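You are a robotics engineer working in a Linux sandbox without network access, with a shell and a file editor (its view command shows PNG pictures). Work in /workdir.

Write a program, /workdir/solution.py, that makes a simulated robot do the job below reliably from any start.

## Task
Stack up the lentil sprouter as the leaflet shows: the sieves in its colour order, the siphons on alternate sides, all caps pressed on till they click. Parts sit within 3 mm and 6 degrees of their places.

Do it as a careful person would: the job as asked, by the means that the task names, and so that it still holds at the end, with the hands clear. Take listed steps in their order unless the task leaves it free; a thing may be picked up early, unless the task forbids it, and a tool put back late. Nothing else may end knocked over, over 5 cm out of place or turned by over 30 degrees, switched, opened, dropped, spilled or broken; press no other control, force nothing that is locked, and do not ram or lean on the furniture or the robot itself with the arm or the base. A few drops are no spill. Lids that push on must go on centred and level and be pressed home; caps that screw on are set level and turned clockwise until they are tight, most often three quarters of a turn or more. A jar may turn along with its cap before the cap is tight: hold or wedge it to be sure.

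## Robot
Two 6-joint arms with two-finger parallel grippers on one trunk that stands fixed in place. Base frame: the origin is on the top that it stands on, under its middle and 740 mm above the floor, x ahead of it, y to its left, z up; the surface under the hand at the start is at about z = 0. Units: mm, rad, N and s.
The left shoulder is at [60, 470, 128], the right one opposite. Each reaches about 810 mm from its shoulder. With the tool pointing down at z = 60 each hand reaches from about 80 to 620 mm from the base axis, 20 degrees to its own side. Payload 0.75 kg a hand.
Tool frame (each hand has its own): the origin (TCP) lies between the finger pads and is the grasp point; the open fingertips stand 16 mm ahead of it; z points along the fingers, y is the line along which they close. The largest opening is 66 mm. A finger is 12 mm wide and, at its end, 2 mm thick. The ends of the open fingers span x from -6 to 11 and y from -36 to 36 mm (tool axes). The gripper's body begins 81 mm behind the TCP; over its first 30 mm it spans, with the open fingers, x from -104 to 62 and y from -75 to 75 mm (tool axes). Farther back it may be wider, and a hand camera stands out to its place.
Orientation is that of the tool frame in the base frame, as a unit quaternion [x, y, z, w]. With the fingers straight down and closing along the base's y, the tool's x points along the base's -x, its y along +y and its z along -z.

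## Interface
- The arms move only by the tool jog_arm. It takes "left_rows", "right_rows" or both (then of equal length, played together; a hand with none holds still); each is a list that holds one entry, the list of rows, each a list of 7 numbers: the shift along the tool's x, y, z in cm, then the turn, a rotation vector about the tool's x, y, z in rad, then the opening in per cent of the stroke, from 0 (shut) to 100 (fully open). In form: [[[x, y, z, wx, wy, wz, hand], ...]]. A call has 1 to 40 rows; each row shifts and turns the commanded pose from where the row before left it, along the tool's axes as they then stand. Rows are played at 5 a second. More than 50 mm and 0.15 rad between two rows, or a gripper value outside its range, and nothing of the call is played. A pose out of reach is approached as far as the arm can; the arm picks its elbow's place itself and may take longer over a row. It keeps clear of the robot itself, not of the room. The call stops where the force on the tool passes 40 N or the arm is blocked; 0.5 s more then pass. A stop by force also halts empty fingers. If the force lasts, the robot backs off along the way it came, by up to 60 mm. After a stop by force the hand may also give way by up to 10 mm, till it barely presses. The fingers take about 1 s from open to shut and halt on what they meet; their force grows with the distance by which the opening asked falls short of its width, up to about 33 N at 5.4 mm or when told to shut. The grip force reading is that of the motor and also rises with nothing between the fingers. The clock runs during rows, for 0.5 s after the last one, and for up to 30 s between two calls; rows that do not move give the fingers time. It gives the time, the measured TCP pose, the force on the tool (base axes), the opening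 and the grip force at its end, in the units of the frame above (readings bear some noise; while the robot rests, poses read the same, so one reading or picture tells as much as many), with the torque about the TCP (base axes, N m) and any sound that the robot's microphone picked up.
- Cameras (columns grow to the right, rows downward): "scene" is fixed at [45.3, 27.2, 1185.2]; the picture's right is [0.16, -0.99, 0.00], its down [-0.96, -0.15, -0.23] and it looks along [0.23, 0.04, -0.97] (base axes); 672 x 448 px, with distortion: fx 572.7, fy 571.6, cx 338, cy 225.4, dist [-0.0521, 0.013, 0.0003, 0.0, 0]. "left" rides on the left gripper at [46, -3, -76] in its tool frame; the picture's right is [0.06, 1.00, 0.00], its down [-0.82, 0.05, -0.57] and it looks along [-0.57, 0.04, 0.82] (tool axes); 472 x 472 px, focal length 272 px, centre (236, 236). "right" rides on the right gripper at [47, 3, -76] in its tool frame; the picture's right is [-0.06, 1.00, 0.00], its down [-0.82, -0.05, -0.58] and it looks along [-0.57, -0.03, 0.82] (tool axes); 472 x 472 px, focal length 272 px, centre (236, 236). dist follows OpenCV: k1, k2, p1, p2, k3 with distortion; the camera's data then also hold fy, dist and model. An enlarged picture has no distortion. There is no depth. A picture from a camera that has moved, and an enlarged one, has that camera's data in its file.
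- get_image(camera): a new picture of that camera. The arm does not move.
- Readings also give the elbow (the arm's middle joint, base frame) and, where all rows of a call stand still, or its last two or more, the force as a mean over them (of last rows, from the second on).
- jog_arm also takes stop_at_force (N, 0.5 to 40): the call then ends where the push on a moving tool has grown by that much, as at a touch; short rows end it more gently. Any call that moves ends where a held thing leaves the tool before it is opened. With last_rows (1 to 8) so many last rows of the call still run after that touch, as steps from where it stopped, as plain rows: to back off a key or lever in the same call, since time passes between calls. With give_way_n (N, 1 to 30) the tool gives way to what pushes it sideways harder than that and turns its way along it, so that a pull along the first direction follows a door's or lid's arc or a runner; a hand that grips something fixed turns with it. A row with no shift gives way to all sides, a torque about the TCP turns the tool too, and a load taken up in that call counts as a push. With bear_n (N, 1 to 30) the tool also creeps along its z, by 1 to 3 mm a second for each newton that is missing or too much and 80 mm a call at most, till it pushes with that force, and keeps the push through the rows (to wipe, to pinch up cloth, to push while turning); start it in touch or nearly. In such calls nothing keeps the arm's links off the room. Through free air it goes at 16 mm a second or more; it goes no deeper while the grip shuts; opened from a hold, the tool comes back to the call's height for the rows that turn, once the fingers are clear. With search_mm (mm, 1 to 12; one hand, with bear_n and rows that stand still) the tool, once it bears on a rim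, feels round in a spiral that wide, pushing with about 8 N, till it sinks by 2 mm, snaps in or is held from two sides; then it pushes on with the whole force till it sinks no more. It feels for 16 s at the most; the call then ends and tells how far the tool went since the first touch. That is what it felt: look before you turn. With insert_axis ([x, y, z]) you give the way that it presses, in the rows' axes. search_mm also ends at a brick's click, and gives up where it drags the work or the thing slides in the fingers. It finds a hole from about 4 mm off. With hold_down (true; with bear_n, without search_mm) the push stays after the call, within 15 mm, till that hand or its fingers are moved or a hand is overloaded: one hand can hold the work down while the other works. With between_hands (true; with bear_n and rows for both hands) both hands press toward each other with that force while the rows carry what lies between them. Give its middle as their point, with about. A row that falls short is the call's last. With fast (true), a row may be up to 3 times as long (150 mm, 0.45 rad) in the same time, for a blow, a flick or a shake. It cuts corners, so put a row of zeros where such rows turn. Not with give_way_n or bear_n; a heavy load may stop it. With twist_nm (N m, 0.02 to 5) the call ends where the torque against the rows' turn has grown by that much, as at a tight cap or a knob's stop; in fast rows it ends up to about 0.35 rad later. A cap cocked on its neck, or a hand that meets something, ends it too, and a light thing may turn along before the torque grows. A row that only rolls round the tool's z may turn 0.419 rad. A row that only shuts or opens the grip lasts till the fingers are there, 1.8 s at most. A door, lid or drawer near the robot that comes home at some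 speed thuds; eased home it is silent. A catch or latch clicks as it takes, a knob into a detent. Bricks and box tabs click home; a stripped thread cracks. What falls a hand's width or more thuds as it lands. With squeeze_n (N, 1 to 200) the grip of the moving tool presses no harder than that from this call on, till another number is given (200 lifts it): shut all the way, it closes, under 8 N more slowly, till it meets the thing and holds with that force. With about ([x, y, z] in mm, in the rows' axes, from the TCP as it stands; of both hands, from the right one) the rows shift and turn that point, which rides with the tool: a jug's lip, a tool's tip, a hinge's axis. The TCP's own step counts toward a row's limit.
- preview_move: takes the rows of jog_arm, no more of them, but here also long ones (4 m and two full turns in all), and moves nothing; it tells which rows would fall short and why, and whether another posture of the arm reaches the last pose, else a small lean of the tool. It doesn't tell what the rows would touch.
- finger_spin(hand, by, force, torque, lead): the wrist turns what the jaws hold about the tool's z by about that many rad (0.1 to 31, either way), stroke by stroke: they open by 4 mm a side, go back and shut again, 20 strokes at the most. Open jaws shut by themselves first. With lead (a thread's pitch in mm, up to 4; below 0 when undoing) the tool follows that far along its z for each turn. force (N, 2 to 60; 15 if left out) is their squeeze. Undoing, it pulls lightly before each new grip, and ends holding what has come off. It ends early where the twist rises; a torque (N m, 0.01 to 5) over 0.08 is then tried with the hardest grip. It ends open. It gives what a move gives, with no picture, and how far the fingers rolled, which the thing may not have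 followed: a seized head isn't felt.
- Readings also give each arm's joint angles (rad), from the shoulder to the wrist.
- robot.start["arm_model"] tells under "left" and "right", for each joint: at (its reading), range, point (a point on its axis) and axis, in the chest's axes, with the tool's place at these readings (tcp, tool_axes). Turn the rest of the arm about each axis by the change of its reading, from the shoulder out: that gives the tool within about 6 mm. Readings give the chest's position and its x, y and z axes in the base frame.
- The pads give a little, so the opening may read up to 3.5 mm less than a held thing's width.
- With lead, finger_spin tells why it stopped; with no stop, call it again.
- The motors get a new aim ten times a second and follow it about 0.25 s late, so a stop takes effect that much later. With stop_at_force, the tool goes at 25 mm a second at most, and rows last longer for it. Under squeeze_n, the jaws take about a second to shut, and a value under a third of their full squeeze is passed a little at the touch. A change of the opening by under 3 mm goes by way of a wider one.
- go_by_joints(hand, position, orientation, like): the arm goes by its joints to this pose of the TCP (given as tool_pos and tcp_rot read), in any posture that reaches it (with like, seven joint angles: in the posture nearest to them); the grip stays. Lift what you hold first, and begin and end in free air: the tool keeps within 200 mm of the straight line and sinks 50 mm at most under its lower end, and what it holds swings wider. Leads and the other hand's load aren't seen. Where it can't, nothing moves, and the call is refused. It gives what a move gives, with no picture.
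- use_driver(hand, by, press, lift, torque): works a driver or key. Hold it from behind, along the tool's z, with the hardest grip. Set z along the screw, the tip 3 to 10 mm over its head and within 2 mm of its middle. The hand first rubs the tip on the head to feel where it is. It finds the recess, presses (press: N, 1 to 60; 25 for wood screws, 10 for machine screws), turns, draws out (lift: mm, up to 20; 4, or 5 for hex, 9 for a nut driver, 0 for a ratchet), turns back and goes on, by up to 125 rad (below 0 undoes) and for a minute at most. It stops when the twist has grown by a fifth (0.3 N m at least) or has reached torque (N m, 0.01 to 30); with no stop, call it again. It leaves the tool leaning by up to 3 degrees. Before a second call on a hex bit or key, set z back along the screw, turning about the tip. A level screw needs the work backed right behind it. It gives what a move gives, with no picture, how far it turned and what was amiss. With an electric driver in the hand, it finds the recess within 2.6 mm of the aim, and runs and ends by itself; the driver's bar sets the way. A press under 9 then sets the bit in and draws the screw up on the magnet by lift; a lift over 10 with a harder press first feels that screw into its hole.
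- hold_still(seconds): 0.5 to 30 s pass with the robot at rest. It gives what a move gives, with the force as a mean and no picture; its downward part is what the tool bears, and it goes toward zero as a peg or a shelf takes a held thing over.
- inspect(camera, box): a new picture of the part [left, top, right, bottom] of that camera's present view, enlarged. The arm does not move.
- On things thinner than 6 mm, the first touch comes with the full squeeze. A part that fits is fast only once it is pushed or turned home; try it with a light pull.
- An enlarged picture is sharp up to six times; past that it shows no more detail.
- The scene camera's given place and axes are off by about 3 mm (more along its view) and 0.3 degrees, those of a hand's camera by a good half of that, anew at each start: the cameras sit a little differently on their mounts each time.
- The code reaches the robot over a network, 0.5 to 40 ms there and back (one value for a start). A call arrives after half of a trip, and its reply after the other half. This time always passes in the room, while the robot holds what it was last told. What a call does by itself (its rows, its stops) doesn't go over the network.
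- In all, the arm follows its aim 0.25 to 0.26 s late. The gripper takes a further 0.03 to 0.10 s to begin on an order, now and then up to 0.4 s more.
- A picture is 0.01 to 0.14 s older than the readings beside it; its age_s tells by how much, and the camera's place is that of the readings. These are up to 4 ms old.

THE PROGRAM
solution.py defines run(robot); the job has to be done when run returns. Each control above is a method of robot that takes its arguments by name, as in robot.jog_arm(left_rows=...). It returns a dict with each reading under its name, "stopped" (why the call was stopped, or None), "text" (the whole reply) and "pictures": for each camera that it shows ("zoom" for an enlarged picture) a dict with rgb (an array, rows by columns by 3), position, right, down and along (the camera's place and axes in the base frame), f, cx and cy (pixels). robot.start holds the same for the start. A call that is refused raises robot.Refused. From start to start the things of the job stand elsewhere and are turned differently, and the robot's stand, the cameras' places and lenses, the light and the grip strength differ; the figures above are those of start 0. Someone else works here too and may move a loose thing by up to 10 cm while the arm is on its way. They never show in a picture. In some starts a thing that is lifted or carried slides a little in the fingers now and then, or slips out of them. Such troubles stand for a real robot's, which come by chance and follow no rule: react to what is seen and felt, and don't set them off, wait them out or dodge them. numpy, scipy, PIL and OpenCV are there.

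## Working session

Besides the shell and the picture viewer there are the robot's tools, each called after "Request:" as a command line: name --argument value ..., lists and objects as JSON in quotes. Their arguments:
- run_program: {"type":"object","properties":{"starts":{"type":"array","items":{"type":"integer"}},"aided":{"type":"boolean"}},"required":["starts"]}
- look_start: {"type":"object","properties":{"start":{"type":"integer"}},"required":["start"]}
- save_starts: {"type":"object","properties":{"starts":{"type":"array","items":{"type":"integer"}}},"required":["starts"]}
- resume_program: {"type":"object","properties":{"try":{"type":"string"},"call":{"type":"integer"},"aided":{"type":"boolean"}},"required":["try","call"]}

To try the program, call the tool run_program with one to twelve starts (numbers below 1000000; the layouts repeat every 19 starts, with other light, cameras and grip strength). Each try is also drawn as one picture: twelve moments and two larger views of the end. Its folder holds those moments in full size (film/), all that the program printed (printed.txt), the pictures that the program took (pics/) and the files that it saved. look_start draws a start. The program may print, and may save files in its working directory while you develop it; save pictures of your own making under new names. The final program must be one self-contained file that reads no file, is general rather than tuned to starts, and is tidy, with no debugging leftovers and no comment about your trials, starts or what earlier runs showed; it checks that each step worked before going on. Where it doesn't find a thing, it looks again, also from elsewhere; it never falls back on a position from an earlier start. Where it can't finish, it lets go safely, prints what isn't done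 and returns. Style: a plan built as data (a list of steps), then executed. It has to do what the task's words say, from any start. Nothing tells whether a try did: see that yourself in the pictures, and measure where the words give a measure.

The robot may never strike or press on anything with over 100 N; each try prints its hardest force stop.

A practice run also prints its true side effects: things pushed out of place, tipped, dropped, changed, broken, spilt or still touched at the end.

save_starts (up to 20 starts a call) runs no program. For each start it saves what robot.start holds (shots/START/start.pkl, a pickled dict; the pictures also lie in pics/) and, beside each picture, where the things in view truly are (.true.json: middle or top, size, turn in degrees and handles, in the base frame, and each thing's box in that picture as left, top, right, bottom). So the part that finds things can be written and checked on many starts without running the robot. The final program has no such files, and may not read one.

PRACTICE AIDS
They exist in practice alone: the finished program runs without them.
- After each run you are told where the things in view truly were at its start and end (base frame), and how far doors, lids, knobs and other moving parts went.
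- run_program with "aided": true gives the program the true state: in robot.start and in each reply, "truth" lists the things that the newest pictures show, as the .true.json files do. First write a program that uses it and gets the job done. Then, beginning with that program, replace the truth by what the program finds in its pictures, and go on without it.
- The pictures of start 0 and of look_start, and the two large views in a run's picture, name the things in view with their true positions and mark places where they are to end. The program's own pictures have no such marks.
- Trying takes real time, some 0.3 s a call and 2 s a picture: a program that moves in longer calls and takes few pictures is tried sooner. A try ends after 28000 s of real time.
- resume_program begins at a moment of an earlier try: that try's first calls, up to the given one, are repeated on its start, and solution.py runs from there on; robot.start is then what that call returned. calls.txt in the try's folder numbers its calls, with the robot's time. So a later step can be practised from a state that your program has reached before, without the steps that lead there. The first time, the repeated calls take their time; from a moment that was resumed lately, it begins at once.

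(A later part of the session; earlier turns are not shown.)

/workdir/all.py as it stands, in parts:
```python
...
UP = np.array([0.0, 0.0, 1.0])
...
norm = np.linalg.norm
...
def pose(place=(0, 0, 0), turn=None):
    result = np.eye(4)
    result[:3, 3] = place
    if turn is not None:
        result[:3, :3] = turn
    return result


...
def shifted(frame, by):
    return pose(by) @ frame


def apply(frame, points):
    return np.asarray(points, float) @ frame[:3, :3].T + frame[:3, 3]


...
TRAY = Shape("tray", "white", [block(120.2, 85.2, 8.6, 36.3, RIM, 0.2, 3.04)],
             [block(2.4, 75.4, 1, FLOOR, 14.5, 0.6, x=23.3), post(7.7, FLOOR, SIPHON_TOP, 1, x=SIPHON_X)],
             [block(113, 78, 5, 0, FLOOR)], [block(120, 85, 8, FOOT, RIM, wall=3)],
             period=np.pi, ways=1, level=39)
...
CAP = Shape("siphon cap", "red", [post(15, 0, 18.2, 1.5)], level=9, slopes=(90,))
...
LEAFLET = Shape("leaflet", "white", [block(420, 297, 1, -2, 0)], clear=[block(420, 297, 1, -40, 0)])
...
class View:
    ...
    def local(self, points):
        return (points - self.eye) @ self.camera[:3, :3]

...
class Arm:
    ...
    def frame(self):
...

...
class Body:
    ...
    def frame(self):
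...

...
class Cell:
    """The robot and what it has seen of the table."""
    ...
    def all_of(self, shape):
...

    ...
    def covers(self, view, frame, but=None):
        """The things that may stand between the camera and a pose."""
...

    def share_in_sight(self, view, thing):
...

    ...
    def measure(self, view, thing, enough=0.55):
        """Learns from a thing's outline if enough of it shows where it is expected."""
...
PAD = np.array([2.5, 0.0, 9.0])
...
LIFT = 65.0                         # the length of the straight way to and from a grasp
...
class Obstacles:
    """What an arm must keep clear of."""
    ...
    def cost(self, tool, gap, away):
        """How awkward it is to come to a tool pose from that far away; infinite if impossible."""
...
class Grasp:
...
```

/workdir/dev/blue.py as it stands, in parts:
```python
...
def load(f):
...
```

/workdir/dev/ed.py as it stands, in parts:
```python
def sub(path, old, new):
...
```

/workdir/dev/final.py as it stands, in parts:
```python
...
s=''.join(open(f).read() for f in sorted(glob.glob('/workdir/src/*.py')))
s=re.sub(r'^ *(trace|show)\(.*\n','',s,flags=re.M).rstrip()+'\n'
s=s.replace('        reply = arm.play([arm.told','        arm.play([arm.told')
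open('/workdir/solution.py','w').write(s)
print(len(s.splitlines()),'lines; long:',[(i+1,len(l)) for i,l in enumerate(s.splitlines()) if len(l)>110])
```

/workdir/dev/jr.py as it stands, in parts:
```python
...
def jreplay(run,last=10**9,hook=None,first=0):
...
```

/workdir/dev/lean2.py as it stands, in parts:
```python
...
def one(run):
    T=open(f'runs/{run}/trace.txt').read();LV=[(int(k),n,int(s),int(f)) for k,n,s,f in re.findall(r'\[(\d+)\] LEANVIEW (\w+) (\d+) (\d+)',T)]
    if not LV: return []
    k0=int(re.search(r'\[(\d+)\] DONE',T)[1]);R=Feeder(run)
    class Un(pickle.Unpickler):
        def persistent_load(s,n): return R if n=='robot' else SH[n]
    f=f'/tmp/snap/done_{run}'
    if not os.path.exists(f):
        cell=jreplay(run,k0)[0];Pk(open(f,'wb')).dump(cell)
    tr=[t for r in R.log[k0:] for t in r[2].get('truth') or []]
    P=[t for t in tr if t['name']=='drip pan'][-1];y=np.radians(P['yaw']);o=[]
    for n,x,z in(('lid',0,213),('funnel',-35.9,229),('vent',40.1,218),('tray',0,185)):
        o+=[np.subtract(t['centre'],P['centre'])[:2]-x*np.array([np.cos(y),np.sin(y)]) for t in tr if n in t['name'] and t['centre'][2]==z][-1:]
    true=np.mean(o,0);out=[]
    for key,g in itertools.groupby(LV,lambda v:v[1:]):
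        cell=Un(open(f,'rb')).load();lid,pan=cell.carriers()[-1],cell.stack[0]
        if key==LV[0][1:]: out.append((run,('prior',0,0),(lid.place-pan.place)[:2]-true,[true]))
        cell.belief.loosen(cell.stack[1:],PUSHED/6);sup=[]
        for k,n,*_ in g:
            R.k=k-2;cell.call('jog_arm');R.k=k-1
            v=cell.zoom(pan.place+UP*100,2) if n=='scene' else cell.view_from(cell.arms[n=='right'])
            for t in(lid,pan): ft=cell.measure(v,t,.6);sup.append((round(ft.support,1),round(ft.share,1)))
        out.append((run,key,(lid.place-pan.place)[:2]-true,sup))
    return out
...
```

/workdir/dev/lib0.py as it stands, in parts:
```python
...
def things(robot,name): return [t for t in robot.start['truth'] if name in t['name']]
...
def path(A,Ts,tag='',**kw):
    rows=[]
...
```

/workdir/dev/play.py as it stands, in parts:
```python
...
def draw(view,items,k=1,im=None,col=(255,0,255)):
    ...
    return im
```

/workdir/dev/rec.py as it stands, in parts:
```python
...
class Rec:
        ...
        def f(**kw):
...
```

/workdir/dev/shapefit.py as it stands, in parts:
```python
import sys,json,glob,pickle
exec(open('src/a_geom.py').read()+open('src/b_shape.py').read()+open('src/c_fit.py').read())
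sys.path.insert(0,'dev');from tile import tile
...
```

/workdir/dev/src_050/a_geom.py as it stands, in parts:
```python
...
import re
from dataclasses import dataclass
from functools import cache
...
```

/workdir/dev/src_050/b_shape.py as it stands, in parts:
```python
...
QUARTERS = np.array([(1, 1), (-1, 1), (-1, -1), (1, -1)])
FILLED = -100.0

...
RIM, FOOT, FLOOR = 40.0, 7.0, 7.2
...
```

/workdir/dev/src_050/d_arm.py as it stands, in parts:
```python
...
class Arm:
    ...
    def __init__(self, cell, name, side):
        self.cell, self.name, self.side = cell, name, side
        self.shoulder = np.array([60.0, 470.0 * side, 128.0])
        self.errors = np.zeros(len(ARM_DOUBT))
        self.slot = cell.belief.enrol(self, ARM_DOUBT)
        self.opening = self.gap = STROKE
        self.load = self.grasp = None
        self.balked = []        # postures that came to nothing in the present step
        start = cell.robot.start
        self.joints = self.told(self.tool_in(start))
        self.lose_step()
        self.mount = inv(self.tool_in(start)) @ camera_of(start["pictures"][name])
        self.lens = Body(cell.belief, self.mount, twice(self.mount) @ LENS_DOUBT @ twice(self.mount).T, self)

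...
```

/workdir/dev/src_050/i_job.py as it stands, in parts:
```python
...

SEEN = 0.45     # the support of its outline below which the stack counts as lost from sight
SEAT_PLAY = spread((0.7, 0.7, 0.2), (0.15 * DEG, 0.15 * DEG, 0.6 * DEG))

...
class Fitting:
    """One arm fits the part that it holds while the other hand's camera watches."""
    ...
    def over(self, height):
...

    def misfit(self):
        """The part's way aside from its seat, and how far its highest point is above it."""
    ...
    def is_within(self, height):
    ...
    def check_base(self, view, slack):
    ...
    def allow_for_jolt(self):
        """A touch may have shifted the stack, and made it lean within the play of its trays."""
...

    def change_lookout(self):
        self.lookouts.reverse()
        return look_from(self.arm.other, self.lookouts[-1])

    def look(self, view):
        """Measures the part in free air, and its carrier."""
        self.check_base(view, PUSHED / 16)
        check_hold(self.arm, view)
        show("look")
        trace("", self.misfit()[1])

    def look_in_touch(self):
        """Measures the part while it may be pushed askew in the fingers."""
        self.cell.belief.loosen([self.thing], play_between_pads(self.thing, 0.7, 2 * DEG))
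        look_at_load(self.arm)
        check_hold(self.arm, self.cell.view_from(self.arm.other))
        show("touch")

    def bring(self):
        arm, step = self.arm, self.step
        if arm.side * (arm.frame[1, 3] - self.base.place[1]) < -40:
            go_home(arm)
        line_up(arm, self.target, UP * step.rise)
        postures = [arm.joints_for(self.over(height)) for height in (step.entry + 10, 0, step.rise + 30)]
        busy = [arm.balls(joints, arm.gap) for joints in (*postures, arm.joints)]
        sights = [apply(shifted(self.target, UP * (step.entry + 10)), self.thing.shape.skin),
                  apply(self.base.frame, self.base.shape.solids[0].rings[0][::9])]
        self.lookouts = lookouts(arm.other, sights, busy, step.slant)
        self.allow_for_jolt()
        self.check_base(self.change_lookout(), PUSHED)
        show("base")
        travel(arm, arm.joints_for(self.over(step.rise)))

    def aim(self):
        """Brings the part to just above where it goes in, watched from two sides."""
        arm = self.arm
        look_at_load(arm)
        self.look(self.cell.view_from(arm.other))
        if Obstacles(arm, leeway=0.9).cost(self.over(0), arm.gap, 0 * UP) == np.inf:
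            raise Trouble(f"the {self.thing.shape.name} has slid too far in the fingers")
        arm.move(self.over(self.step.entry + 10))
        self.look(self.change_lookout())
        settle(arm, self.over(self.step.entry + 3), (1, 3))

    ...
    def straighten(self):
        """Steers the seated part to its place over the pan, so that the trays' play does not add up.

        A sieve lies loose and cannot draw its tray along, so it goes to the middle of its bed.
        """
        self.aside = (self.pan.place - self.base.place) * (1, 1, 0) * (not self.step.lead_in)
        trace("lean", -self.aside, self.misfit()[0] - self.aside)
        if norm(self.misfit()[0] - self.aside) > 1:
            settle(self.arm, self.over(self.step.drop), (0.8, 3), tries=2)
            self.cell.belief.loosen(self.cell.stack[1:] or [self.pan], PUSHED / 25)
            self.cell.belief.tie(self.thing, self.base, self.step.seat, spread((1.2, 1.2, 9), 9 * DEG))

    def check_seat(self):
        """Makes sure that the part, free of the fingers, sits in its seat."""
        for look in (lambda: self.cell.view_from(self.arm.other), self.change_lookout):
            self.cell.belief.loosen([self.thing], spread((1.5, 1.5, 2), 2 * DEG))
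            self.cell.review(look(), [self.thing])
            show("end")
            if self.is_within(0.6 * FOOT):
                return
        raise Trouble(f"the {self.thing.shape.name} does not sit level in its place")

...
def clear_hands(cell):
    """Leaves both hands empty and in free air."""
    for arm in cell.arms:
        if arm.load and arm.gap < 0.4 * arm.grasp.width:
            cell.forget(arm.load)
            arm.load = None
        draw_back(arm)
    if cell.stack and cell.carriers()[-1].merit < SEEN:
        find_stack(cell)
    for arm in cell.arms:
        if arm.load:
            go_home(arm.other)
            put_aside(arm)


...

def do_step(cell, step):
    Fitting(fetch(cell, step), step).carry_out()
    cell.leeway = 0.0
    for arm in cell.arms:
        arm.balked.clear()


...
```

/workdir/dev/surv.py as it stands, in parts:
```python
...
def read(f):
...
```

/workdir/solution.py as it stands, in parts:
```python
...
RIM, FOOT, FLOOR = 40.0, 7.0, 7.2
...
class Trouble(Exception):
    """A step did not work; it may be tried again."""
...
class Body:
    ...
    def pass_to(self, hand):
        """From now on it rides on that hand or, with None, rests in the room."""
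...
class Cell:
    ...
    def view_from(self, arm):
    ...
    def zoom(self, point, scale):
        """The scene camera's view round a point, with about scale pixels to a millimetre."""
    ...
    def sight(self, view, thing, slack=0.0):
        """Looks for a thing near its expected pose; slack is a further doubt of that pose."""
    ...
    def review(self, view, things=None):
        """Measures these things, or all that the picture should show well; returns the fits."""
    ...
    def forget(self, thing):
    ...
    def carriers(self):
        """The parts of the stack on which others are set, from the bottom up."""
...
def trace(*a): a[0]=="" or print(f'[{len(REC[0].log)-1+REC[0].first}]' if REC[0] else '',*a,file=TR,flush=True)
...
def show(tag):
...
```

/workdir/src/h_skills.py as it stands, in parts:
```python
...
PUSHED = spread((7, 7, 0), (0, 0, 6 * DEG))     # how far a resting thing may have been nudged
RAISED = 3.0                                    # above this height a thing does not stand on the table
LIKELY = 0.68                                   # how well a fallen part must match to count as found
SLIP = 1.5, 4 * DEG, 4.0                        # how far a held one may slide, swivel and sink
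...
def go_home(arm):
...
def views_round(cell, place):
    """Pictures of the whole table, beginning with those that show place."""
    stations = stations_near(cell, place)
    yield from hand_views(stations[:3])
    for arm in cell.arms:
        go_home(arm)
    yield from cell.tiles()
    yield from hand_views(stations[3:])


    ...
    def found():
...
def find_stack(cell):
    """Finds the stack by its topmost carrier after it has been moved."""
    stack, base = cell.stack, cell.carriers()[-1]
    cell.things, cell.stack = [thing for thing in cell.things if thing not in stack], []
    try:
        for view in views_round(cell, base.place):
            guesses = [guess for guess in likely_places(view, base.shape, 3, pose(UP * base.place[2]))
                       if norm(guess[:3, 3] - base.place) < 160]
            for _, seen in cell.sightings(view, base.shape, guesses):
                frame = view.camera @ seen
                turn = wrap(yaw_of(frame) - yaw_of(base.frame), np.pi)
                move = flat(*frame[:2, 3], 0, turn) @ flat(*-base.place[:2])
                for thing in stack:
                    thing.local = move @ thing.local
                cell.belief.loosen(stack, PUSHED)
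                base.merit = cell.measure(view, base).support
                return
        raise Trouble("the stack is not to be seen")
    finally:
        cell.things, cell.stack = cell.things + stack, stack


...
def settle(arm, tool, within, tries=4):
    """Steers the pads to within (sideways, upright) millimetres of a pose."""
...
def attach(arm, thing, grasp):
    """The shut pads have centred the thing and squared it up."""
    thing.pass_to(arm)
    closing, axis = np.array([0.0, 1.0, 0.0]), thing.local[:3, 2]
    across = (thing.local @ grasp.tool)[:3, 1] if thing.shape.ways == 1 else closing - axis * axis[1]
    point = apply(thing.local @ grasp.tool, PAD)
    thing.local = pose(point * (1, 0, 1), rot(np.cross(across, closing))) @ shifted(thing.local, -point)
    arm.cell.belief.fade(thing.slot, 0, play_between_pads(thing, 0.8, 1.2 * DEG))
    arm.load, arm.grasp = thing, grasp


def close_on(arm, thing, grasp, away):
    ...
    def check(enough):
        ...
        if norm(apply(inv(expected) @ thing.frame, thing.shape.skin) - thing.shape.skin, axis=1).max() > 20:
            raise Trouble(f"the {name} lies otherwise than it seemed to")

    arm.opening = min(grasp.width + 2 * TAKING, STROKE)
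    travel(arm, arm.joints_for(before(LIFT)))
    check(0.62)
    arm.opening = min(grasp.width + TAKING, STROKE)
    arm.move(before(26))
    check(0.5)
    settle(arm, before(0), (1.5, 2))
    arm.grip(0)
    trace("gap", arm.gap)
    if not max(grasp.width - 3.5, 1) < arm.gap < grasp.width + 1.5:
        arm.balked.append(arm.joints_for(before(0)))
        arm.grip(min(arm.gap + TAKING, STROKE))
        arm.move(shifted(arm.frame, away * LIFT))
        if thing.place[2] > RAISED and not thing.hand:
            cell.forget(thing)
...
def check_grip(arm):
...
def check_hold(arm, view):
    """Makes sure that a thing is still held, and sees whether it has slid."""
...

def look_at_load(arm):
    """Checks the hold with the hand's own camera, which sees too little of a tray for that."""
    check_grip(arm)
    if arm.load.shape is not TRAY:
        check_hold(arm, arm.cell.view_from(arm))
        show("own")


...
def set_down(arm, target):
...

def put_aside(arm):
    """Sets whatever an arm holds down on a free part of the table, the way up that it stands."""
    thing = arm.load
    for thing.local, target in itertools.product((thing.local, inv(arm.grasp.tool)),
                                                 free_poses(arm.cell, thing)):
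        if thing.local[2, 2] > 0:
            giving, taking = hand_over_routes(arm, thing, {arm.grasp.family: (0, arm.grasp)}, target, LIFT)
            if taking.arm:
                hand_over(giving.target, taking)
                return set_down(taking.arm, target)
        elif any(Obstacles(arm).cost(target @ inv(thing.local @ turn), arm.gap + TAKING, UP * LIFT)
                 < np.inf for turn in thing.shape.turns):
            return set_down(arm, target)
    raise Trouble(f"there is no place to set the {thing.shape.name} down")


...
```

```bash
cd /workdir && python3 - <<'E'
import sys; sys.path.insert(0,'dev')
from ed import sub
h,i='src/h_skills.py','src/i_job.py'
sub('src/d_arm.py','''        self.load = self.grasp = None
''','''        self.load = self.grasp = None
        self.taken_at = None    # the tool's pose when it took its load, unless from the other hand
''')
sub(h,'''LIKELY = 0.68 ''','''SEEN = 0.45                                     # an outline with less support is lost from sight
LIKELY = 0.68 ''')
sub(i,'''SEEN = 0.45     # the support of its outline below which the stack counts as lost from sight
''','')
sub(h,'''    """Finds the stack by its topmost carrier after it has been moved."""
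    stack, base = cell.stack, cell.carriers()[-1]
''','''    """Finds the stack by its topmost carrier, if that has been lost from sight."""
    stack, base = cell.stack, cell.carriers()[-1]
    if base.merit >= SEEN:
        return
''')
sub(h,'''    arm.load, arm.grasp = thing, grasp
''','''    arm.load, arm.grasp = thing, grasp
''')
sub(h,'''    thing.pass_to(arm)
    closing''','''    arm.taken_at = None if thing.hand else arm.frame
    thing.pass_to(arm)
    closing''')
sub(h,'''    check(0.5)
''','''    check(0.5 if thing.hand else 0.62)
''')
sub(h,'''def put_aside(arm):''','''def put_back(arm):
    """Leaves a thing just where it was picked up, which is safe however it is held, and forgets it."""
    thing = arm.load
    if arm.taken_at is not None:
        set_down(arm, arm.taken_at @ thing.local)
        arm.cell.forget(thing)


def put_aside(arm):''')
sub(i,'''        """Measures the part in free air, and its carrier."""
        self.check_base(view, PUSHED / 16)
        check_hold(self.arm, view)
        show("look")
        trace("", self.misfit()[1])
''','''        """Measures the part in free air, and its carrier; tells how well the part matches."""
        self.check_base(view, PUSHED / 16)
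        support = check_hold(self.arm, view).support
        show("look")
        trace("", self.misfit()[1])
        return support
''')
sub(i,'''        self.look(self.cell.view_from(arm.other))
''','''        support = self.look(self.cell.view_from(arm.other))
''')
sub(i,'''        self.look(self.change_lookout())
''','''        if max(support, self.look(self.change_lookout())) < 0.52:
            put_back(arm)
            raise Trouble(f"the {self.thing.shape.name} is not held as it seemed to be")
''')
sub(i,'''            self.cell.review(look(), [self.thing])
            show("end")
            if self.is_within(0.6 * FOOT):
                return
        raise Trouble(f"the {self.thing.shape.name} does not sit level in its place")''','''            fits = self.cell.review(look(), [self.thing])
            show("end")
            if any(found.support > SEEN for found in fits.values()) and self.is_within(0.6 * FOOT):
                return
        raise Trouble(f"the {self.thing.shape.name} is not seen to sit level in its place")''')
sub(i,'''    if cell.stack and cell.carriers()[-1].merit < SEEN:
        find_stack(cell)
    for arm in cell.arms:
        if arm.load:
            go_home(arm.other)''','''    for arm in cell.arms:
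        if arm.load:
            with suppress(Trouble):
                find_stack(cell)
            go_home(arm.other)''')
sub(i,'''def do_step(cell, step):
''','''def do_step(cell, step):
    find_stack(cell)
''')
sub('src/a_geom.py','''from dataclasses import''','''from contextlib import suppress
from dataclasses import''')
sub('dev/final.py','''open('/workdir/solution.py','w')''','''s=s.replace("        support = check_hold(self.arm, view).support\\n        return support","        return check_hold(self.arm, view).support")
open('/workdir/solution.py','w')''')
E
```

```text
(no output)
```

```bash
cd /workdir && cat /tmp/bash_jobs.1000/524880d2fab8/stdout | cut -c1-400; time python3 dev/sv4.py '028*' -,o,t,aote
```

```text
[('100', 0), ('101', 0), ('102', 0), ('103', 0), ('104', 0), ('105', 0), ('t87', 0), ('t95', 0), ('t96', 0), ('t97', 0), ('t98', 0), ('t99', 0), ('t86', 0), ('t87', 5), ('t88', 0), ('t89', 0), ('t90', 0), ('t91', 1), ('t92', 0), ('t93', 0), ('t94', 0)]
- 42 touch [0.28 0.13 0.37] [0.58 0.46 0.55] rms 0.57 | end [0.27 0.14] rms 0.77 sup [0. 0.]
     b[0.3  0.23] g[0.7  0.14] o[0.08 0.01] p[-0.04  0.28] y[0.31 0.02]
o 42 touch [ 0.12 -0.    0.51] [0.47 0.48 0.49] rms 0.36 | end [0.14 0.06] rms 0.68 sup [0.8  0.34]
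     b[0.1  0.13] g[ 0.47 -0.12] o[-0.11 -0.18] p[-0.06  0.17] y[ 0.13 -0.02]
t 42 touch [0.26 0.18 0.39] [0.55 0.51 0.56] rms 0.57 | end [0.24 0.21] rms 0.77 sup [0. 0.]
     b[0.27 0.35] g[0.68 0.1 ] o[0.06 0.05] p[-0.02  0.4 ] y[0.24 0.02]
aote 42 touch [0.11 0.06 0.44] [0.47 0.62 0.54] rms 0.54 | end [0.14 0.22] rms 0.88 sup [0.8  0.34]
     b[0.14 0.2 ] g[0.49 0.17] o[-0.08 -0.19] p[-0.03  0.24] y[ 0.   -0.09]
real	3m25.724s
user	6m37.783s
sys	0m1.925s
```

```bash
cd /workdir && cat > dev/sv5.py <<'E'
import sys,glob,re,pickle,numpy as np
np.set_printoptions(precision=2,suppress=True,linewidth=200)
rows=[];C=['green','orange','blue','yellow','purple']
for pat in sys.argv[1:]:
  for d in sorted(glob.glob(f'runs/{pat}*')):
    T=open(d+'/trace.txt').read();L=pickle.load(open(d+'/log.pkl','rb'))
    for seg in re.split(r'\[\d+\] STEP ',T)[1:]:
        if 'sieve' not in seg.split('\n')[0] or ' end ' not in seg: continue
        c=seg.split()[0];lv=C.index(c)
        def rel(k,ref='tray'):
            tr=L[k][2].get('truth') or []
            s=[t for t in tr if t['name'].startswith(c)];b=[t for t in tr if ref in t['name'] and (ref=='pan' or abs(t['centre'][2]-53-33*lv)<3)]
            if not(s and b): return np.full(3,np.nan)
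            y=np.radians(b[0]['yaw']);g=(-1)**lv if ref=='pan' else 1
            return np.subtract(s[0]['centre'],b[0]['centre'])+[g*17.6*np.cos(y),g*17.6*np.sin(y),4]
        last=lambda ref:next((r for k in range(len(L)-1,0,-1) if np.isfinite(r:=rel(k,ref)).all()),np.full(3,np.nan))
        kt=int(re.findall(r'\[(\d+)\] touch',seg)[-1]);ke=int(re.findall(r'\[(\d+)\] end',seg)[-1])
        n=seg.split(' lean ')[-1].count('settle')
        rows.append(np.r_[lv,n,rel(kt),rel(ke)[:2],last('tray')[:2],last('pan')[:2]])
R=np.array(rows);f=lambda n,x:print(n,np.nanmean(x,0),np.nanstd(x,0),np.isfinite(x[:,0]).sum())
Z=R[R[:,1]==0];f('touch',Z[:,2:5]);f('release',Z[:,5:7]-Z[:,2:4]);f('end unsettled',Z[:,5:7]);f('end settled',R[R[:,1]>0][:,5:7]);f('later',R[:,7:9]-R[:,5:7]);f('final',R[:,7:9]);f('pan',R[:,9:11])
print('by level',*[np.nanmean(R[R[:,0]==l][:,7:9],0) for l in range(5)]);print('worst',np.sort(np.nan_to_num(np.linalg.norm(R[:,9:11],axis=1)))[-8:])
E
python3 dev/sv5.py 028
```

```text
touch [-0.37 -0.23  1.19] [0.72 0.55 1.13] 32
release [-0.06  0.12] [0.35 0.48] 32
end unsettled [-0.43 -0.11] [0.85 0.72] 32
end settled [-0.53 -0.17] [0.67 0.67] 11
later [0.02 0.21] [0.6  0.55] 43
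final [-0.41  0.01] [0.79 0.85] 60
pan [ 0.05 -0.26] [0.92 0.88] 60
by level [-0.51 -0.04] [-0.55 -0.46] [-0.62  0.21] [-0.08  0.38] [-0.28 -0.04]
worst [1.89 1.89 1.89 2.09 2.09 2.44 2.56 2.56]
```

```bash
cd /workdir && python3 - <<'E'
import sys; sys.path.insert(0,'dev')
from ed import sub
h,i='src/h_skills.py','src/i_job.py'
sub(h,'''def look_at_load(arm):
    """Checks the hold with the hand's own camera, which sees too little of a tray for that."""
    check_grip(arm)
    if arm.load.shape is not TRAY:
        check_hold(arm, arm.cell.view_from(arm))
''','''def look_at_load(arm, landmark=None):
    """Checks the hold with the hand's own camera, which sees too little of a tray for that."""
    check_grip(arm)
    if arm.load.shape is not TRAY:
        view = arm.cell.view_from(arm)
        if landmark:
            arm.cell.measure(view, landmark)
        check_hold(arm, view)
''')
sub(i,'''        look_at_load(self.arm)
        check_hold(self.arm, self.cell.view_from(self.arm.other))''','''        look_at_load(self.arm, self.base if self.step.lead_in else None)
        check_hold(self.arm, self.cell.view_from(self.arm.other))''')
sub(i,'''        if norm(self.misfit()[0] - self.aside) > 1:
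            settle(self.arm, self.over(self.step.drop), (0.8, 3), tries=2)''','''        if norm(self.misfit()[0] - self.aside) > 0.55:
            settle(self.arm, self.over(self.step.drop), (0.5, 3), tries=4 if self.step.lead_in else 2)''')
E
cat > dev/main7.py <<'E'
exec(open('/workdir/dev/wrong.txt').read())
_close=close_on;NOWSTEP=[None];_do=do_step;_look=Fitting.look;BLIND=[False]
def do_step(cell,step):
    NOWSTEP[0]=step.what;return _do(cell,step)
def close_on(arm,thing,grasp,away):
    how=WRONG.pop(NOWSTEP[0],None);BLIND[0]=False
    if not how: return _close(arm,thing,grasp,away)
    p=apply(grasp.tool,PAD);n=np.round(grasp.tool[:3,1]);t=np.cross(n,UP)
    d=-2*n*(p@n) if how[0]=='wall' else t*how[1]*(-1 if p@t>0 else 1)
    g=Grasp(shifted(grasp.tool,d),grasp.width,grasp.family,grasp.cost)
    if Obstacles(arm,[thing],leeway=.5).cost(thing.frame@g.tool,20,away*LIFT)==np.inf:
        trace('NOINJECT');return _close(arm,thing,grasp,away)
    _close(arm,thing,g,away);thing.local=thing.local@pose(d);arm.grasp=grasp;BLIND[0]='blind' in how;trace('INJECT',how,d)
Fitting.look=lambda s,v:_look(s,v)+BLIND[0]
E
sed 1d dev/main.py >> dev/main7.py
cat > dev/wrong.txt <<'E'
LAST=11
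WRONG={'tray 1':('wall',),'tray 2':('along',28),'tray 3':('wall',),'tray 4':('wall','blind')}
E
bash dev/mk.sh dev/main7.py
```

```text
(no output)
```

Request:
run_program --starts '[149,340,341,342]' --aided true

```text
start 149: the program ran to its end; ended at 976 s after 443 calls; force stops 0; side effects: none; picture: runs/054_start149/film.png
truly, at the start (base frame, mm): 
truly, at the end (base frame, mm): drip pan middle [393.0, -1.0, 20.0], turned -90.0 degrees; sprouting tray middle [394.0, -1.0, 86.0], turned 90.0 degrees; green seed sieve middle [394.0, 16.0, 49.0], turned -90.0 degrees; sprouting tray middle [236.0, -447.0, 20.0], turned -74.0 degrees; orange seed sieve middle [394.0, -20.0, 82.0], turned -90.0 degrees; sprouting tray middle [394.0, -1.0, 53.0], turned -90.0 degrees; blue seed sieve middle [394.0, 16.0, 115.0], turned 90.0 degrees; sprouting tray middle [393.0, -1.0, 152.0], turned 90.0 degrees; yellow seed sieve middle [394.0, -18.0, 148.0], turned -91.0 degrees; sprouting tray middle [394.0, -1.0, 119.0], turned -90.0 degrees; purple seed sieve middle [365.0, 256.0, 9.0], turned -65.0 degrees; sprouter lid middle [627.0, -298.0, 15.0], turned -70.0 degrees; watering funnel middle [180.0, -2.0, 21.0], turned -114.0 degrees; siphon cap middle [517.0, 398.0, 9.0], turned -168.0 degrees; siphon cap middle [169.0, 335.0, 9.0], turned -139.0 degrees; vent cap middle [285.0, 471.0, 8.0], turned -29.0 degrees

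start 340: the program ran to its end; ended at 1715 s after 747 calls; force stops 0; side effects: none; picture: runs/054_start340/film.png
truly, at the start (base frame, mm): drip pan middle [393.0, -1.0, 20.0], turned -90.0 degrees; sprouting tray middle [191.0, -268.0, 20.0], turned 29.0 degrees; green seed sieve middle [362.0, 188.0, 9.0], turned -79.0 degrees; sprouting tray middle [257.0, -418.0, 20.0], turned -54.0 degrees; orange seed sieve middle [105.0, -61.0, 9.0], turned 17.0 degrees; sprouting tray middle [322.0, -177.0, 20.0], turned -89.0 degrees; blue seed sieve middle [298.0, 447.0, 9.0], turned 125.0 degrees; sprouting tray middle [437.0, -362.0, 20.0], turned -58.0 degrees; yellow seed sieve middle [474.0, 415.0, 9.0], turned -64.0 degrees; sprouting tray middle [509.0, -211.0, 20.0], turned -94.0 degrees; purple seed sieve middle [153.0, 303.0, 9.0], turned -101.0 degrees; sprouter lid middle [605.0, -313.0, 15.0], turned 54.0 degrees; watering funnel middle [253.0, -13.0, 21.0], turned -68.0 degrees; siphon cap middle [252.0, 162.0, 9.0], turned 53.0 degrees; siphon cap middle [196.0, 150.0, 9.0], turned 153.0 degrees; siphon cap middle [136.0, 171.0, 9.0], turned -127.0 degrees
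truly, at the end (base frame, mm): drip pan middle [393.0, -1.0, 20.0], turned -90.0 degrees; sprouting tray middle [393.0, -1.0, 152.0], turned 90.0 degrees; green seed sieve middle [393.0, 18.0, 49.0], turned -90.0 degrees; sprouting tray middle [603.0, -250.0, 26.0], turned 32.0 degrees; orange seed sieve middle [393.0, -18.0, 82.0], turned -90.0 degrees; sprouting tray middle [393.0, 0.0, 53.0], turned -90.0 degrees; blue seed sieve middle [393.0, 17.0, 115.0], turned -89.0 degrees; sprouting tray middle [393.0, 0.0, 86.0], turned 90.0 degrees; yellow seed sieve middle [391.0, -18.0, 148.0], turned -90.0 degrees; sprouting tray middle [393.0, -1.0, 119.0], turned -90.0 degrees; purple seed sieve middle [153.0, 303.0, 9.0], turned -101.0 degrees; sprouter lid middle [629.0, -316.0, 15.0], turned 53.0 degrees; watering funnel middle [253.0, -13.0, 21.0], turned -68.0 degrees; siphon cap middle [136.0, 171.0, 9.0], turned -127.0 degrees; siphon cap middle [296.0, 283.0, 9.0], turned -24.0 degrees; vent cap middle [259.0, 109.0, 8.0], turned 77.0 degrees

start 341: the program ran to its end; ended at 1661 s after 702 calls; force stops 0; side effects: none; picture: runs/054_start341/film.png
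truly, at the start (base frame, mm): drip pan middle [393.0, -1.0, 20.0], turned -90.0 degrees; sprouting tray middle [133.0, -72.0, 20.0], turned 145.0 degrees; green seed sieve middle [243.0, 392.0, 9.0], turned -4.0 degrees; sprouting tray middle [255.0, -294.0, 20.0], turned 155.0 degrees; orange seed sieve middle [279.0, 98.0, 9.0], turned -140.0 degrees; sprouting tray middle [398.0, -203.0, 20.0], turned -91.0 degrees; blue seed sieve middle [442.0, 484.0, 9.0], turned -92.0 degrees; sprouting tray middle [348.0, -458.0, 20.0], turned -159.0 degrees; yellow seed sieve middle [475.0, 138.0, 9.0], turned -86.0 degrees; sprouting tray middle [512.0, -231.0, 20.0], turned -100.0 degrees; purple seed sieve middle [335.0, 263.0, 9.0], turned -83.0 degrees; sprouter lid middle [631.0, -380.0, 15.0], turned 116.0 degrees; watering funnel middle [281.0, -72.0, 21.0], turned -96.0 degrees; siphon cap middle [109.0, 284.0, 9.0], turned -83.0 degrees; siphon cap middle [143.0, 49.0, 9.0], turned -3.0 degrees; siphon cap middle [179.0, 200.0, 9.0], turned -66.0 degrees
truly, at the end (base frame, mm): drip pan middle [393.0, -1.0, 20.0], turned -90.0 degrees; sprouting tray middle [394.0, -1.0, 53.0], turned -90.0 degrees; sprouting tray middle [395.0, -1.0, 119.0], turned -90.0 degrees; sprouting tray middle [394.0, -1.0, 86.0], turned 90.0 degrees; blue seed sieve middle [396.0, 17.0, 115.0], turned 90.0 degrees; sprouting tray middle [299.0, -13.0, 22.0], turned 89.0 degrees; yellow seed sieve middle [397.0, -18.0, 148.0], turned -90.0 degrees; sprouting tray middle [395.0, 0.0, 152.0], turned 90.0 degrees; purple seed sieve middle [335.0, 263.0, 9.0], turned -83.0 degrees; sprouter lid middle [631.0, -380.0, 15.0], turned 116.0 degrees; watering funnel middle [221.0, -237.0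, 21.0], turned -148.0 degrees; siphon cap middle [109.0, 284.0, 9.0], turned -83.0 degrees; siphon cap middle [460.0, 310.0, 9.0], turned 51.0 degrees; vent cap middle [467.0, 379.0, 8.0], turned -126.0 degrees

start 342: the program ran to its end; ended at 911 s after 421 calls; force stops 0; side effects: none; picture: runs/054_start342/film.png
truly, at the start (base frame, mm): 
truly, at the end (base frame, mm):
```

```bash
cd /workdir && python3 dev/sum.py 054 | cut -c1-900; for s in 149 340 341 342; do echo == $s; grep -A14 INJECT runs/054_start$s/trace.txt | grep "INJECT\| look " | sed 's/look H//; s/tray//g' | tr '\n' ' ' | cut -c1-800; echo; done
```

```text
054_start149 |tr1 [49]forget:tray [49]T:tray is not held as it seemed to be |gr |si1 |tr2 [151]forget:tray [151]T:tray is not held as it seemed to be |or ~ |si2 |tr3 [258]forget:tray [258]T:tray is not held as it seemed to be |bl |si3 |tr4 [362]T:tray is not seen to sit level in its place [367]forget:tray [367]T:tray is not where it was seen |ye [434]moved:yell DONE
054_start340 |tr1 [83]forget:tray [83]T:tray is not held as it seemed to be |gr ~ |si1 |tr2 [180]moved:tray r r [200]moved:tray r r r r r r [264]T:tray would not go into its place [274]moved:tray ~ |or |si2 |tr3 [369]forget:tray [369]T:tray is not held as it seemed to be [386]moved:tray |bl ~ |si3 |tr4 [460]moved:tray [472]T:tray is not seen to sit level in its place [475]<thud None> [477]forget:tray [477]T:tray is not where it was seen [521]forget:tray [521]T:fingers did not close on tray [539]forget:tray [539]T:fingers did not close on tray [557]forget:tray [557]T:fingers did not close on tray [613]forget:lid  |ye ~ DONE
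054_start341 |tr1 [51]forget:tray [51]T:tray is not held as it seemed to be |gr ~ |si1 [114]T:no arm can bring siphon cap to its place " [115]forget:siph [115]T:no arm can bring siphon cap to its place |tr2 [184]forget:tray [184]T:tray is not where it was seen |or [222]moved:tray [233]moved:oran r |si2 |tr3 [286]T:stack is not where it was seen [299]forget:tray [299]T:tray is not where it was seen |bl ~ |si3 |tr4 [569]T:tray is not seen to sit level in its place [574]forget:funn [576]forget:tray [576]T:tray is not where it was seen ~ |ye ~ DONE
054_start342 |tr1 relay [50]forget:tray [50]T:tray is not where it was seen |gr |si1 [119]moved:siph |tr2 [149]forget:tray [149]T:tray is not held as it seemed to be [152]forget:tray |or ~ |si2 [222]moved:tray |tr3 [251]forget:tray [251]T:tray is not held as it seemed to be |bl ~ |si3 |tr4 [353]T:stack is not where it was seen [378]moved:tray |ye ~ [403]moved:tray [414]moved:yell DONE
== 149
[36] INJECT ('wall',) [ 0.  82.2 -0. ] [41]  drip  0.98/0.49  0.51/0.78 [44]  drip  0.90/0.61  0.00/0.00 [138] INJECT ('along', 28) [28.  0.  0.] [143]   0.93/0.27  0.50/0.77 [146]   0.95/0.37  0.44/0.96 [245] INJECT ('wall',) [ 0.  82.2 -0. ] [250]   0.94/0.48  0.37/0.90 [253]   0.82/0.20  0.29/0.85 [345] INJECT ('wall', 'blind') [ -0.  -82.2   0. ] [350]   0.76/0.40  0.41/0.82 [353]   0.89/0.35  0.29/0.95 

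== 340
[70] INJECT ('wall',) [ 0.  82.2 -0. ] [75]  drip  1.00/0.52  0.40/0.73 [78]  drip  0.90/0.61  0.20/0.97 [175] INJECT ('along', 28) [28.  0.  0.] [180]   0.94/0.28  0.55/0.77 [183]   0.92/0.30  0.16/0.96 [355] INJECT ('wall',) [ 0.  82.2 -0. ] [360]   0.94/0.40  0.00/0.00 [363]   0.64/0.29  0.39/0.87 [455] INJECT ('wall', 'blind') [117.2  -0.   -0. ] [460]   0.98/0.38  0.00/0.00 [463]   0.94/0.37  0.28/0.96 

== 341
[37] INJECT ('wall',) [ 0.  82.2 -0. ] [42]  drip  0.99/0.53  0.42/0.75 [45]  drip  0.96/0.60  0.26/0.97 [280] INJECT ('wall',) [ 0.  82.2 -0. ] [553] INJECT ('wall', 'blind') [ -0.  -82.2   0. ] [558]   0.69/0.42  0.46/0.80 [561]   0.85/0.36  0.26/0.96 

== 342
[42] INJECT ('wall',) [ -0.  -82.2   0. ] [64]  drip  0.73/0.66  0.71/0.85 [136] INJECT ('along', 28) [-28.   0.   0.] [141]   0.55/0.42  0.49/0.82 [144]   0.80/0.36  0.40/0.94 [238] INJECT ('wall',) [ 0.  82.2  0. ] [243]   0.53/0.43  0.35/0.75 [246]   0.84/0.26  0.16/0.94 [347] INJECT ('wall', 'blind') [ -0.  -82.2   0. ] [375]   0.87/0.38  0.69/0.93 
```

```bash
cd /workdir && awk '/STEP siphon cap 1/,/STEP tray 2/' runs/054_start341/trace.txt | grep "route\|TROUBLE\|forget\|relay\|found\|add" | cut -c1-120; grep -B1 "STEP\| lean " runs/054_start341/trace.txt | grep -v "^--" | sed 's/misfit \[[^]]*\]//; s/  */ /g' | grep "lean\|err\|STEP" | cut -c1-62 | tr '\n' ';' | sed 's/;\(\[[0-9]*\] STEP\)/\n\1/g; s/ tilt 0//g'
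```

```text
[114] route siphon cap [714.9  231.67   0.  ] inf None
[114] TROUBLE no arm can bring the siphon cap to its place
[115] route siphon cap [714.9  231.67   0.  ] inf None
[115] TROUBLE no arm can bring the siphon cap to its place
[115] route siphon cap [714.9  231.67   0.  ] inf None
[115] forget siphon cap [714.9  231.67   0.  ]
[115] TROUBLE no arm can bring the siphon cap to its place
[151] add siphon cap [139.51  47.51   0.  ]
[151] route siphon cap [237.19 -12.46  -0.14] 2.162432966263153 ('right', (0, np.float64(0.0)))
[31] STEP tray 1 76.5 58;[75] -0.3 err [-0.06 -0.33 -0.51];[75] lean [-0. -0. -0.] [ 0.95 0.72 -0. ];[80] -0.3 err [ 0.09 -0.1 -0.31]
[81] STEP green sieve 191.4 73;[110] 1.5 err [0.93 0.08 0.57];[110] lean [-0. -0. 0.] [-0. -0.54 0. ];[113] 2.8 err [ 1.01 -0.46 1.87]
[114] STEP siphon cap 1 253.5 76;[174] lean [-1.24 -0.42 0. ] [-0.43 1.83 0. ]
[178] STEP tray 2 413.3 146;[203] 1.2 err [-0.12 -0.03 -0.6 ];[203] lean [-0.72 -0.17 0. ] [-0.71 -0.1 0. ];[208] 0.4 err [0.22 0.53 0.16]
[209] STEP orange sieve 481.0 157;[247] 0.3 err [ 0.2 -0.04 0.52];[247] lean [0. 0. 0.] [ 0.23 -0.43 0. ];[250] 0.2 err [-0.14 -0.98 0.47]
[251] STEP siphon cap 2 550.4 162;[269] 1.1 err [ 0.24 -0.07 0.37];[269] lean [ 0.63 -0.2 0. ] [ 0.94 -0.28 0. ]
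[273] STEP tray 3 598.6 168;[402] 1.7 err [-1. 0.52 -0.55] tilt 1;[402] lean [ 0.12 -0.62 0. ] [-0.67 0.04 0. ];[406] 0.0 err [-1.2 -0.34 -0.22]
[407] STEP blue sieve 887.1 212;[433] 1.0 err [-0.2 0.48 0.29];[433] lean [0. 0. 0.] [ 0.76 -0.12 0. ];[439] 0.8 err [0.15 0.39 1.03]
[440] STEP siphon cap 3 946.5 216;[462] 1.4 err [0.54 0.11 0.53];[462] lean [-0.81 0.25 0. ] [-0.36 0.35 0. ];[462] 1.4 err [0.54 0.11 0.53]
[464] STEP tray 4 1003.5 220;[564] lean [ 0.26 -0.12 0. ] [-0.22 -0.08 0. ];[660] 0.1 err [-0.33 -0.21 -0.35];[660] lean [ 0.57 -0.34 0. ] [ 0.56 -0.48 0. ];[665] 0.1 err [-0.62 -0.3 -0.23]
[666] STEP yellow sieve 1596.3 398;[692] 2.4 err [0.36 0.16 0.5 ] tilt 1;[692] lean [0. 0. 0.] [-0.68 0.74 0. ];
```

```bash
cd /workdir && grep -l LEANVIEW runs/*/trace.txt | tr '\n' ' ' | sed 's/runs.//g; s/.trace.txt//g'; echo; sed -i 's/cell=jreplay(run,k0)\[0\]/cell=jreplay(run,k0,None,k0)[0]/' dev/lean2.py; timeout 560 python3 dev/lean2.py '028*' | cut -c1-130; grep "add sip\|add leaf" runs/054_start341/trace.txt | head -7
```

```text
026_start86 026_start88 026_start89 026_start90 026_start91 026_start92 026_start93 026_start94 
[5] add leaflet [618.69 140.37 137.69]
[13] add siphon cap [452.73 308.11   0.  ]
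[13] add siphon cap [172.64 196.96   0.  ]
[13] add siphon cap [102.69 280.85   0.  ]
[13] add siphon cap [713.74 231.48   0.  ]
[15] add siphon cap [237.08 -11.55   0.  ]
[151] add siphon cap [139.51  47.51   0.  ]
```

```bash
cd /workdir && timeout 560 python3 dev/lean2.py '026*' | cut -c1-130; cat > dev/fc.py <<'E'
exec(open('dev/jr.py').read())
_add=Cell.add;ims=[]
def add(s,view,shape,frame,doubt):
    _add(s,view,shape,frame,doubt)
    if shape is CAP and frame[0,3]>700:
        L=s.all_of(LEAFLET)[0];print(L.place,frame[:3,3],len(s.covers(view,frame)),s.share_in_sight(view,s.things[-1]))
        cv2.imwrite('view/a.jpg',draw(view,[(CAP,frame),(LEAFLET,L.frame)]))
Cell.add=add
jreplay('054_start341',13)
E
python3 dev/fc.py
```

```text
('left', 48, 0) 8 mean [-0.66 -0.07] std [0.77 0.63] rms 1.20 [1.   0.34 0.97 0.36 0.99 0.35 1.   0.29]
('left', 62, 0) 8 mean [-0.41  0.25] std [0.56 0.66] rms 1.00 [1.   0.45 0.62 0.1  1.   0.35 0.62 0.08]
('left', 62, 80) 8 mean [-0.8  -0.29] std [0.8  0.65] rms 1.34 [0.99 0.45 0.9  0.29 1.   0.42 0.96 0.16]
('left', 72, 80) 8 mean [-0.71 -0.15] std [0.72 0.4 ] rms 1.10 [0.99 0.41 0.85 0.29 0.94 0.5  0.9  0.16]
('prior', 0, 0) 8 mean [-0.44 -0.07] std [0.62 0.85] rms 1.14 [ 0.25 -0.09]
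('right', 48, 0) 8 mean [-0.76 -0.01] std [0.43 0.38] rms 0.95 [1.   0.51 0.99 0.26 1.   0.49 0.99 0.39]
('right', 62, 0) 8 mean [-0.72 -0.16] std [0.43 0.6 ] rms 1.05 [1.   0.5  0.98 0.21 1.   0.56 0.96 0.12]
('right', 62, 80) 8 mean [-1.11  0.3 ] std [0.44 0.31] rms 1.27 [0.99 0.49 0.95 0.41 0.99 0.42 0.96 0.3 ]
('right', 72, 80) 8 mean [-1.2  -0.14] std [0.67 0.33] rms 1.42 [0.95 0.44 0.9  0.45 0.96 0.42 0.93 0.1 ]
('scene', 0, 0) 8 mean [-0.56 -0.2 ] std [0.28 0.54] rms 0.85 [1.   0.42 0.92 0.54]
[619.45 140.54 137.69] [713.74 231.48   0.  ] 2 1.0
```

View /workdir/view/a.jpg

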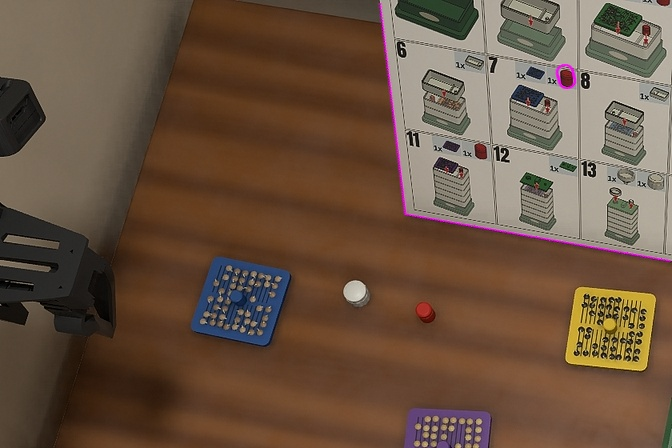

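```bash
cd /workdir && python3 - <<'E'
import sys; sys.path.insert(0,'dev')
from ed import sub
h,i='src/h_skills.py','src/i_job.py'
sub('src/b_shape.py','FILLED = -100.0','FILLED = -200.0     # the inner radius of a profile that is not hollow')
sub(i,'''        if max(support, self.look(self.change_lookout())) < 0.52:
''','''        support = max(support, self.look(self.change_lookout()))
        if support < (WHOLLY_SEEN if self.thing.shape is TRAY else SEEN):
''')
sub(i,'''SEAT_PLAY = ''','''WHOLLY_SEEN = 0.58      # a tray that is gripped at the wrong place still has up to this much support
SEAT_PLAY = ''')
sub(i,'''    def change_lookout(self):''','''    def gauge_lean(self):
        """Sees from high above, as far as the arms allow, how the stack stands on its pan."""
        if self.base is not self.pan:
            view = self.cell.zoom((self.base.place + self.pan.place + UP * RIM) / 2, 2)
            for thing in (self.base, self.pan):
                if self.cell.share_in_sight(view, thing) > 0.3:
                    found = self.cell.measure(view, thing, 0.7)
                    trace("gauge", thing.shape.name, "%.2f/%.2f" % (found.support, found.share), self.base.place - self.pan.place)

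    def change_lookout(self):''')
sub(i,'''        self.allow_for_jolt()
        self.check_base(self.change_lookout(), PUSHED)''','''        self.allow_for_jolt()
        self.gauge_lean()
        self.check_base(self.change_lookout(), PUSHED)''')
sub('dev/final.py','''open('/workdir/solution.py','w')''','''s=s.replace("found = self.cell.measure(view, thing, 0.7)","self.cell.measure(view, thing, 0.7)")
open('/workdir/solution.py','w')''')
E
grep -n FILLED src/*.py | cut -c1-140; python3 dev/fc.py; bash dev/mk.sh dev/main.py
```

```text
src/b_shape.py:14:            self.ring(i) for i, (radius, _) in enumerate(self.profile) if radius > FILLED])]
src/b_shape.py:81:FILLED = -200.0     # the inner radius of a profile that is not hollow
src/b_shape.py:91:    inner = FILLED if wall is None else corner - wall
src/b_shape.py:169:               [Solid([(FILLED, 0), (25, 0), (25, 15.2), (9.8, FUNNEL_NECK), (FILLED, FUNNEL_NECK)])],
src/g_plan.py:34:        aside = np.maximum(radius - outer, np.where(inner > FILLED, inner - radius, FILLED))
```

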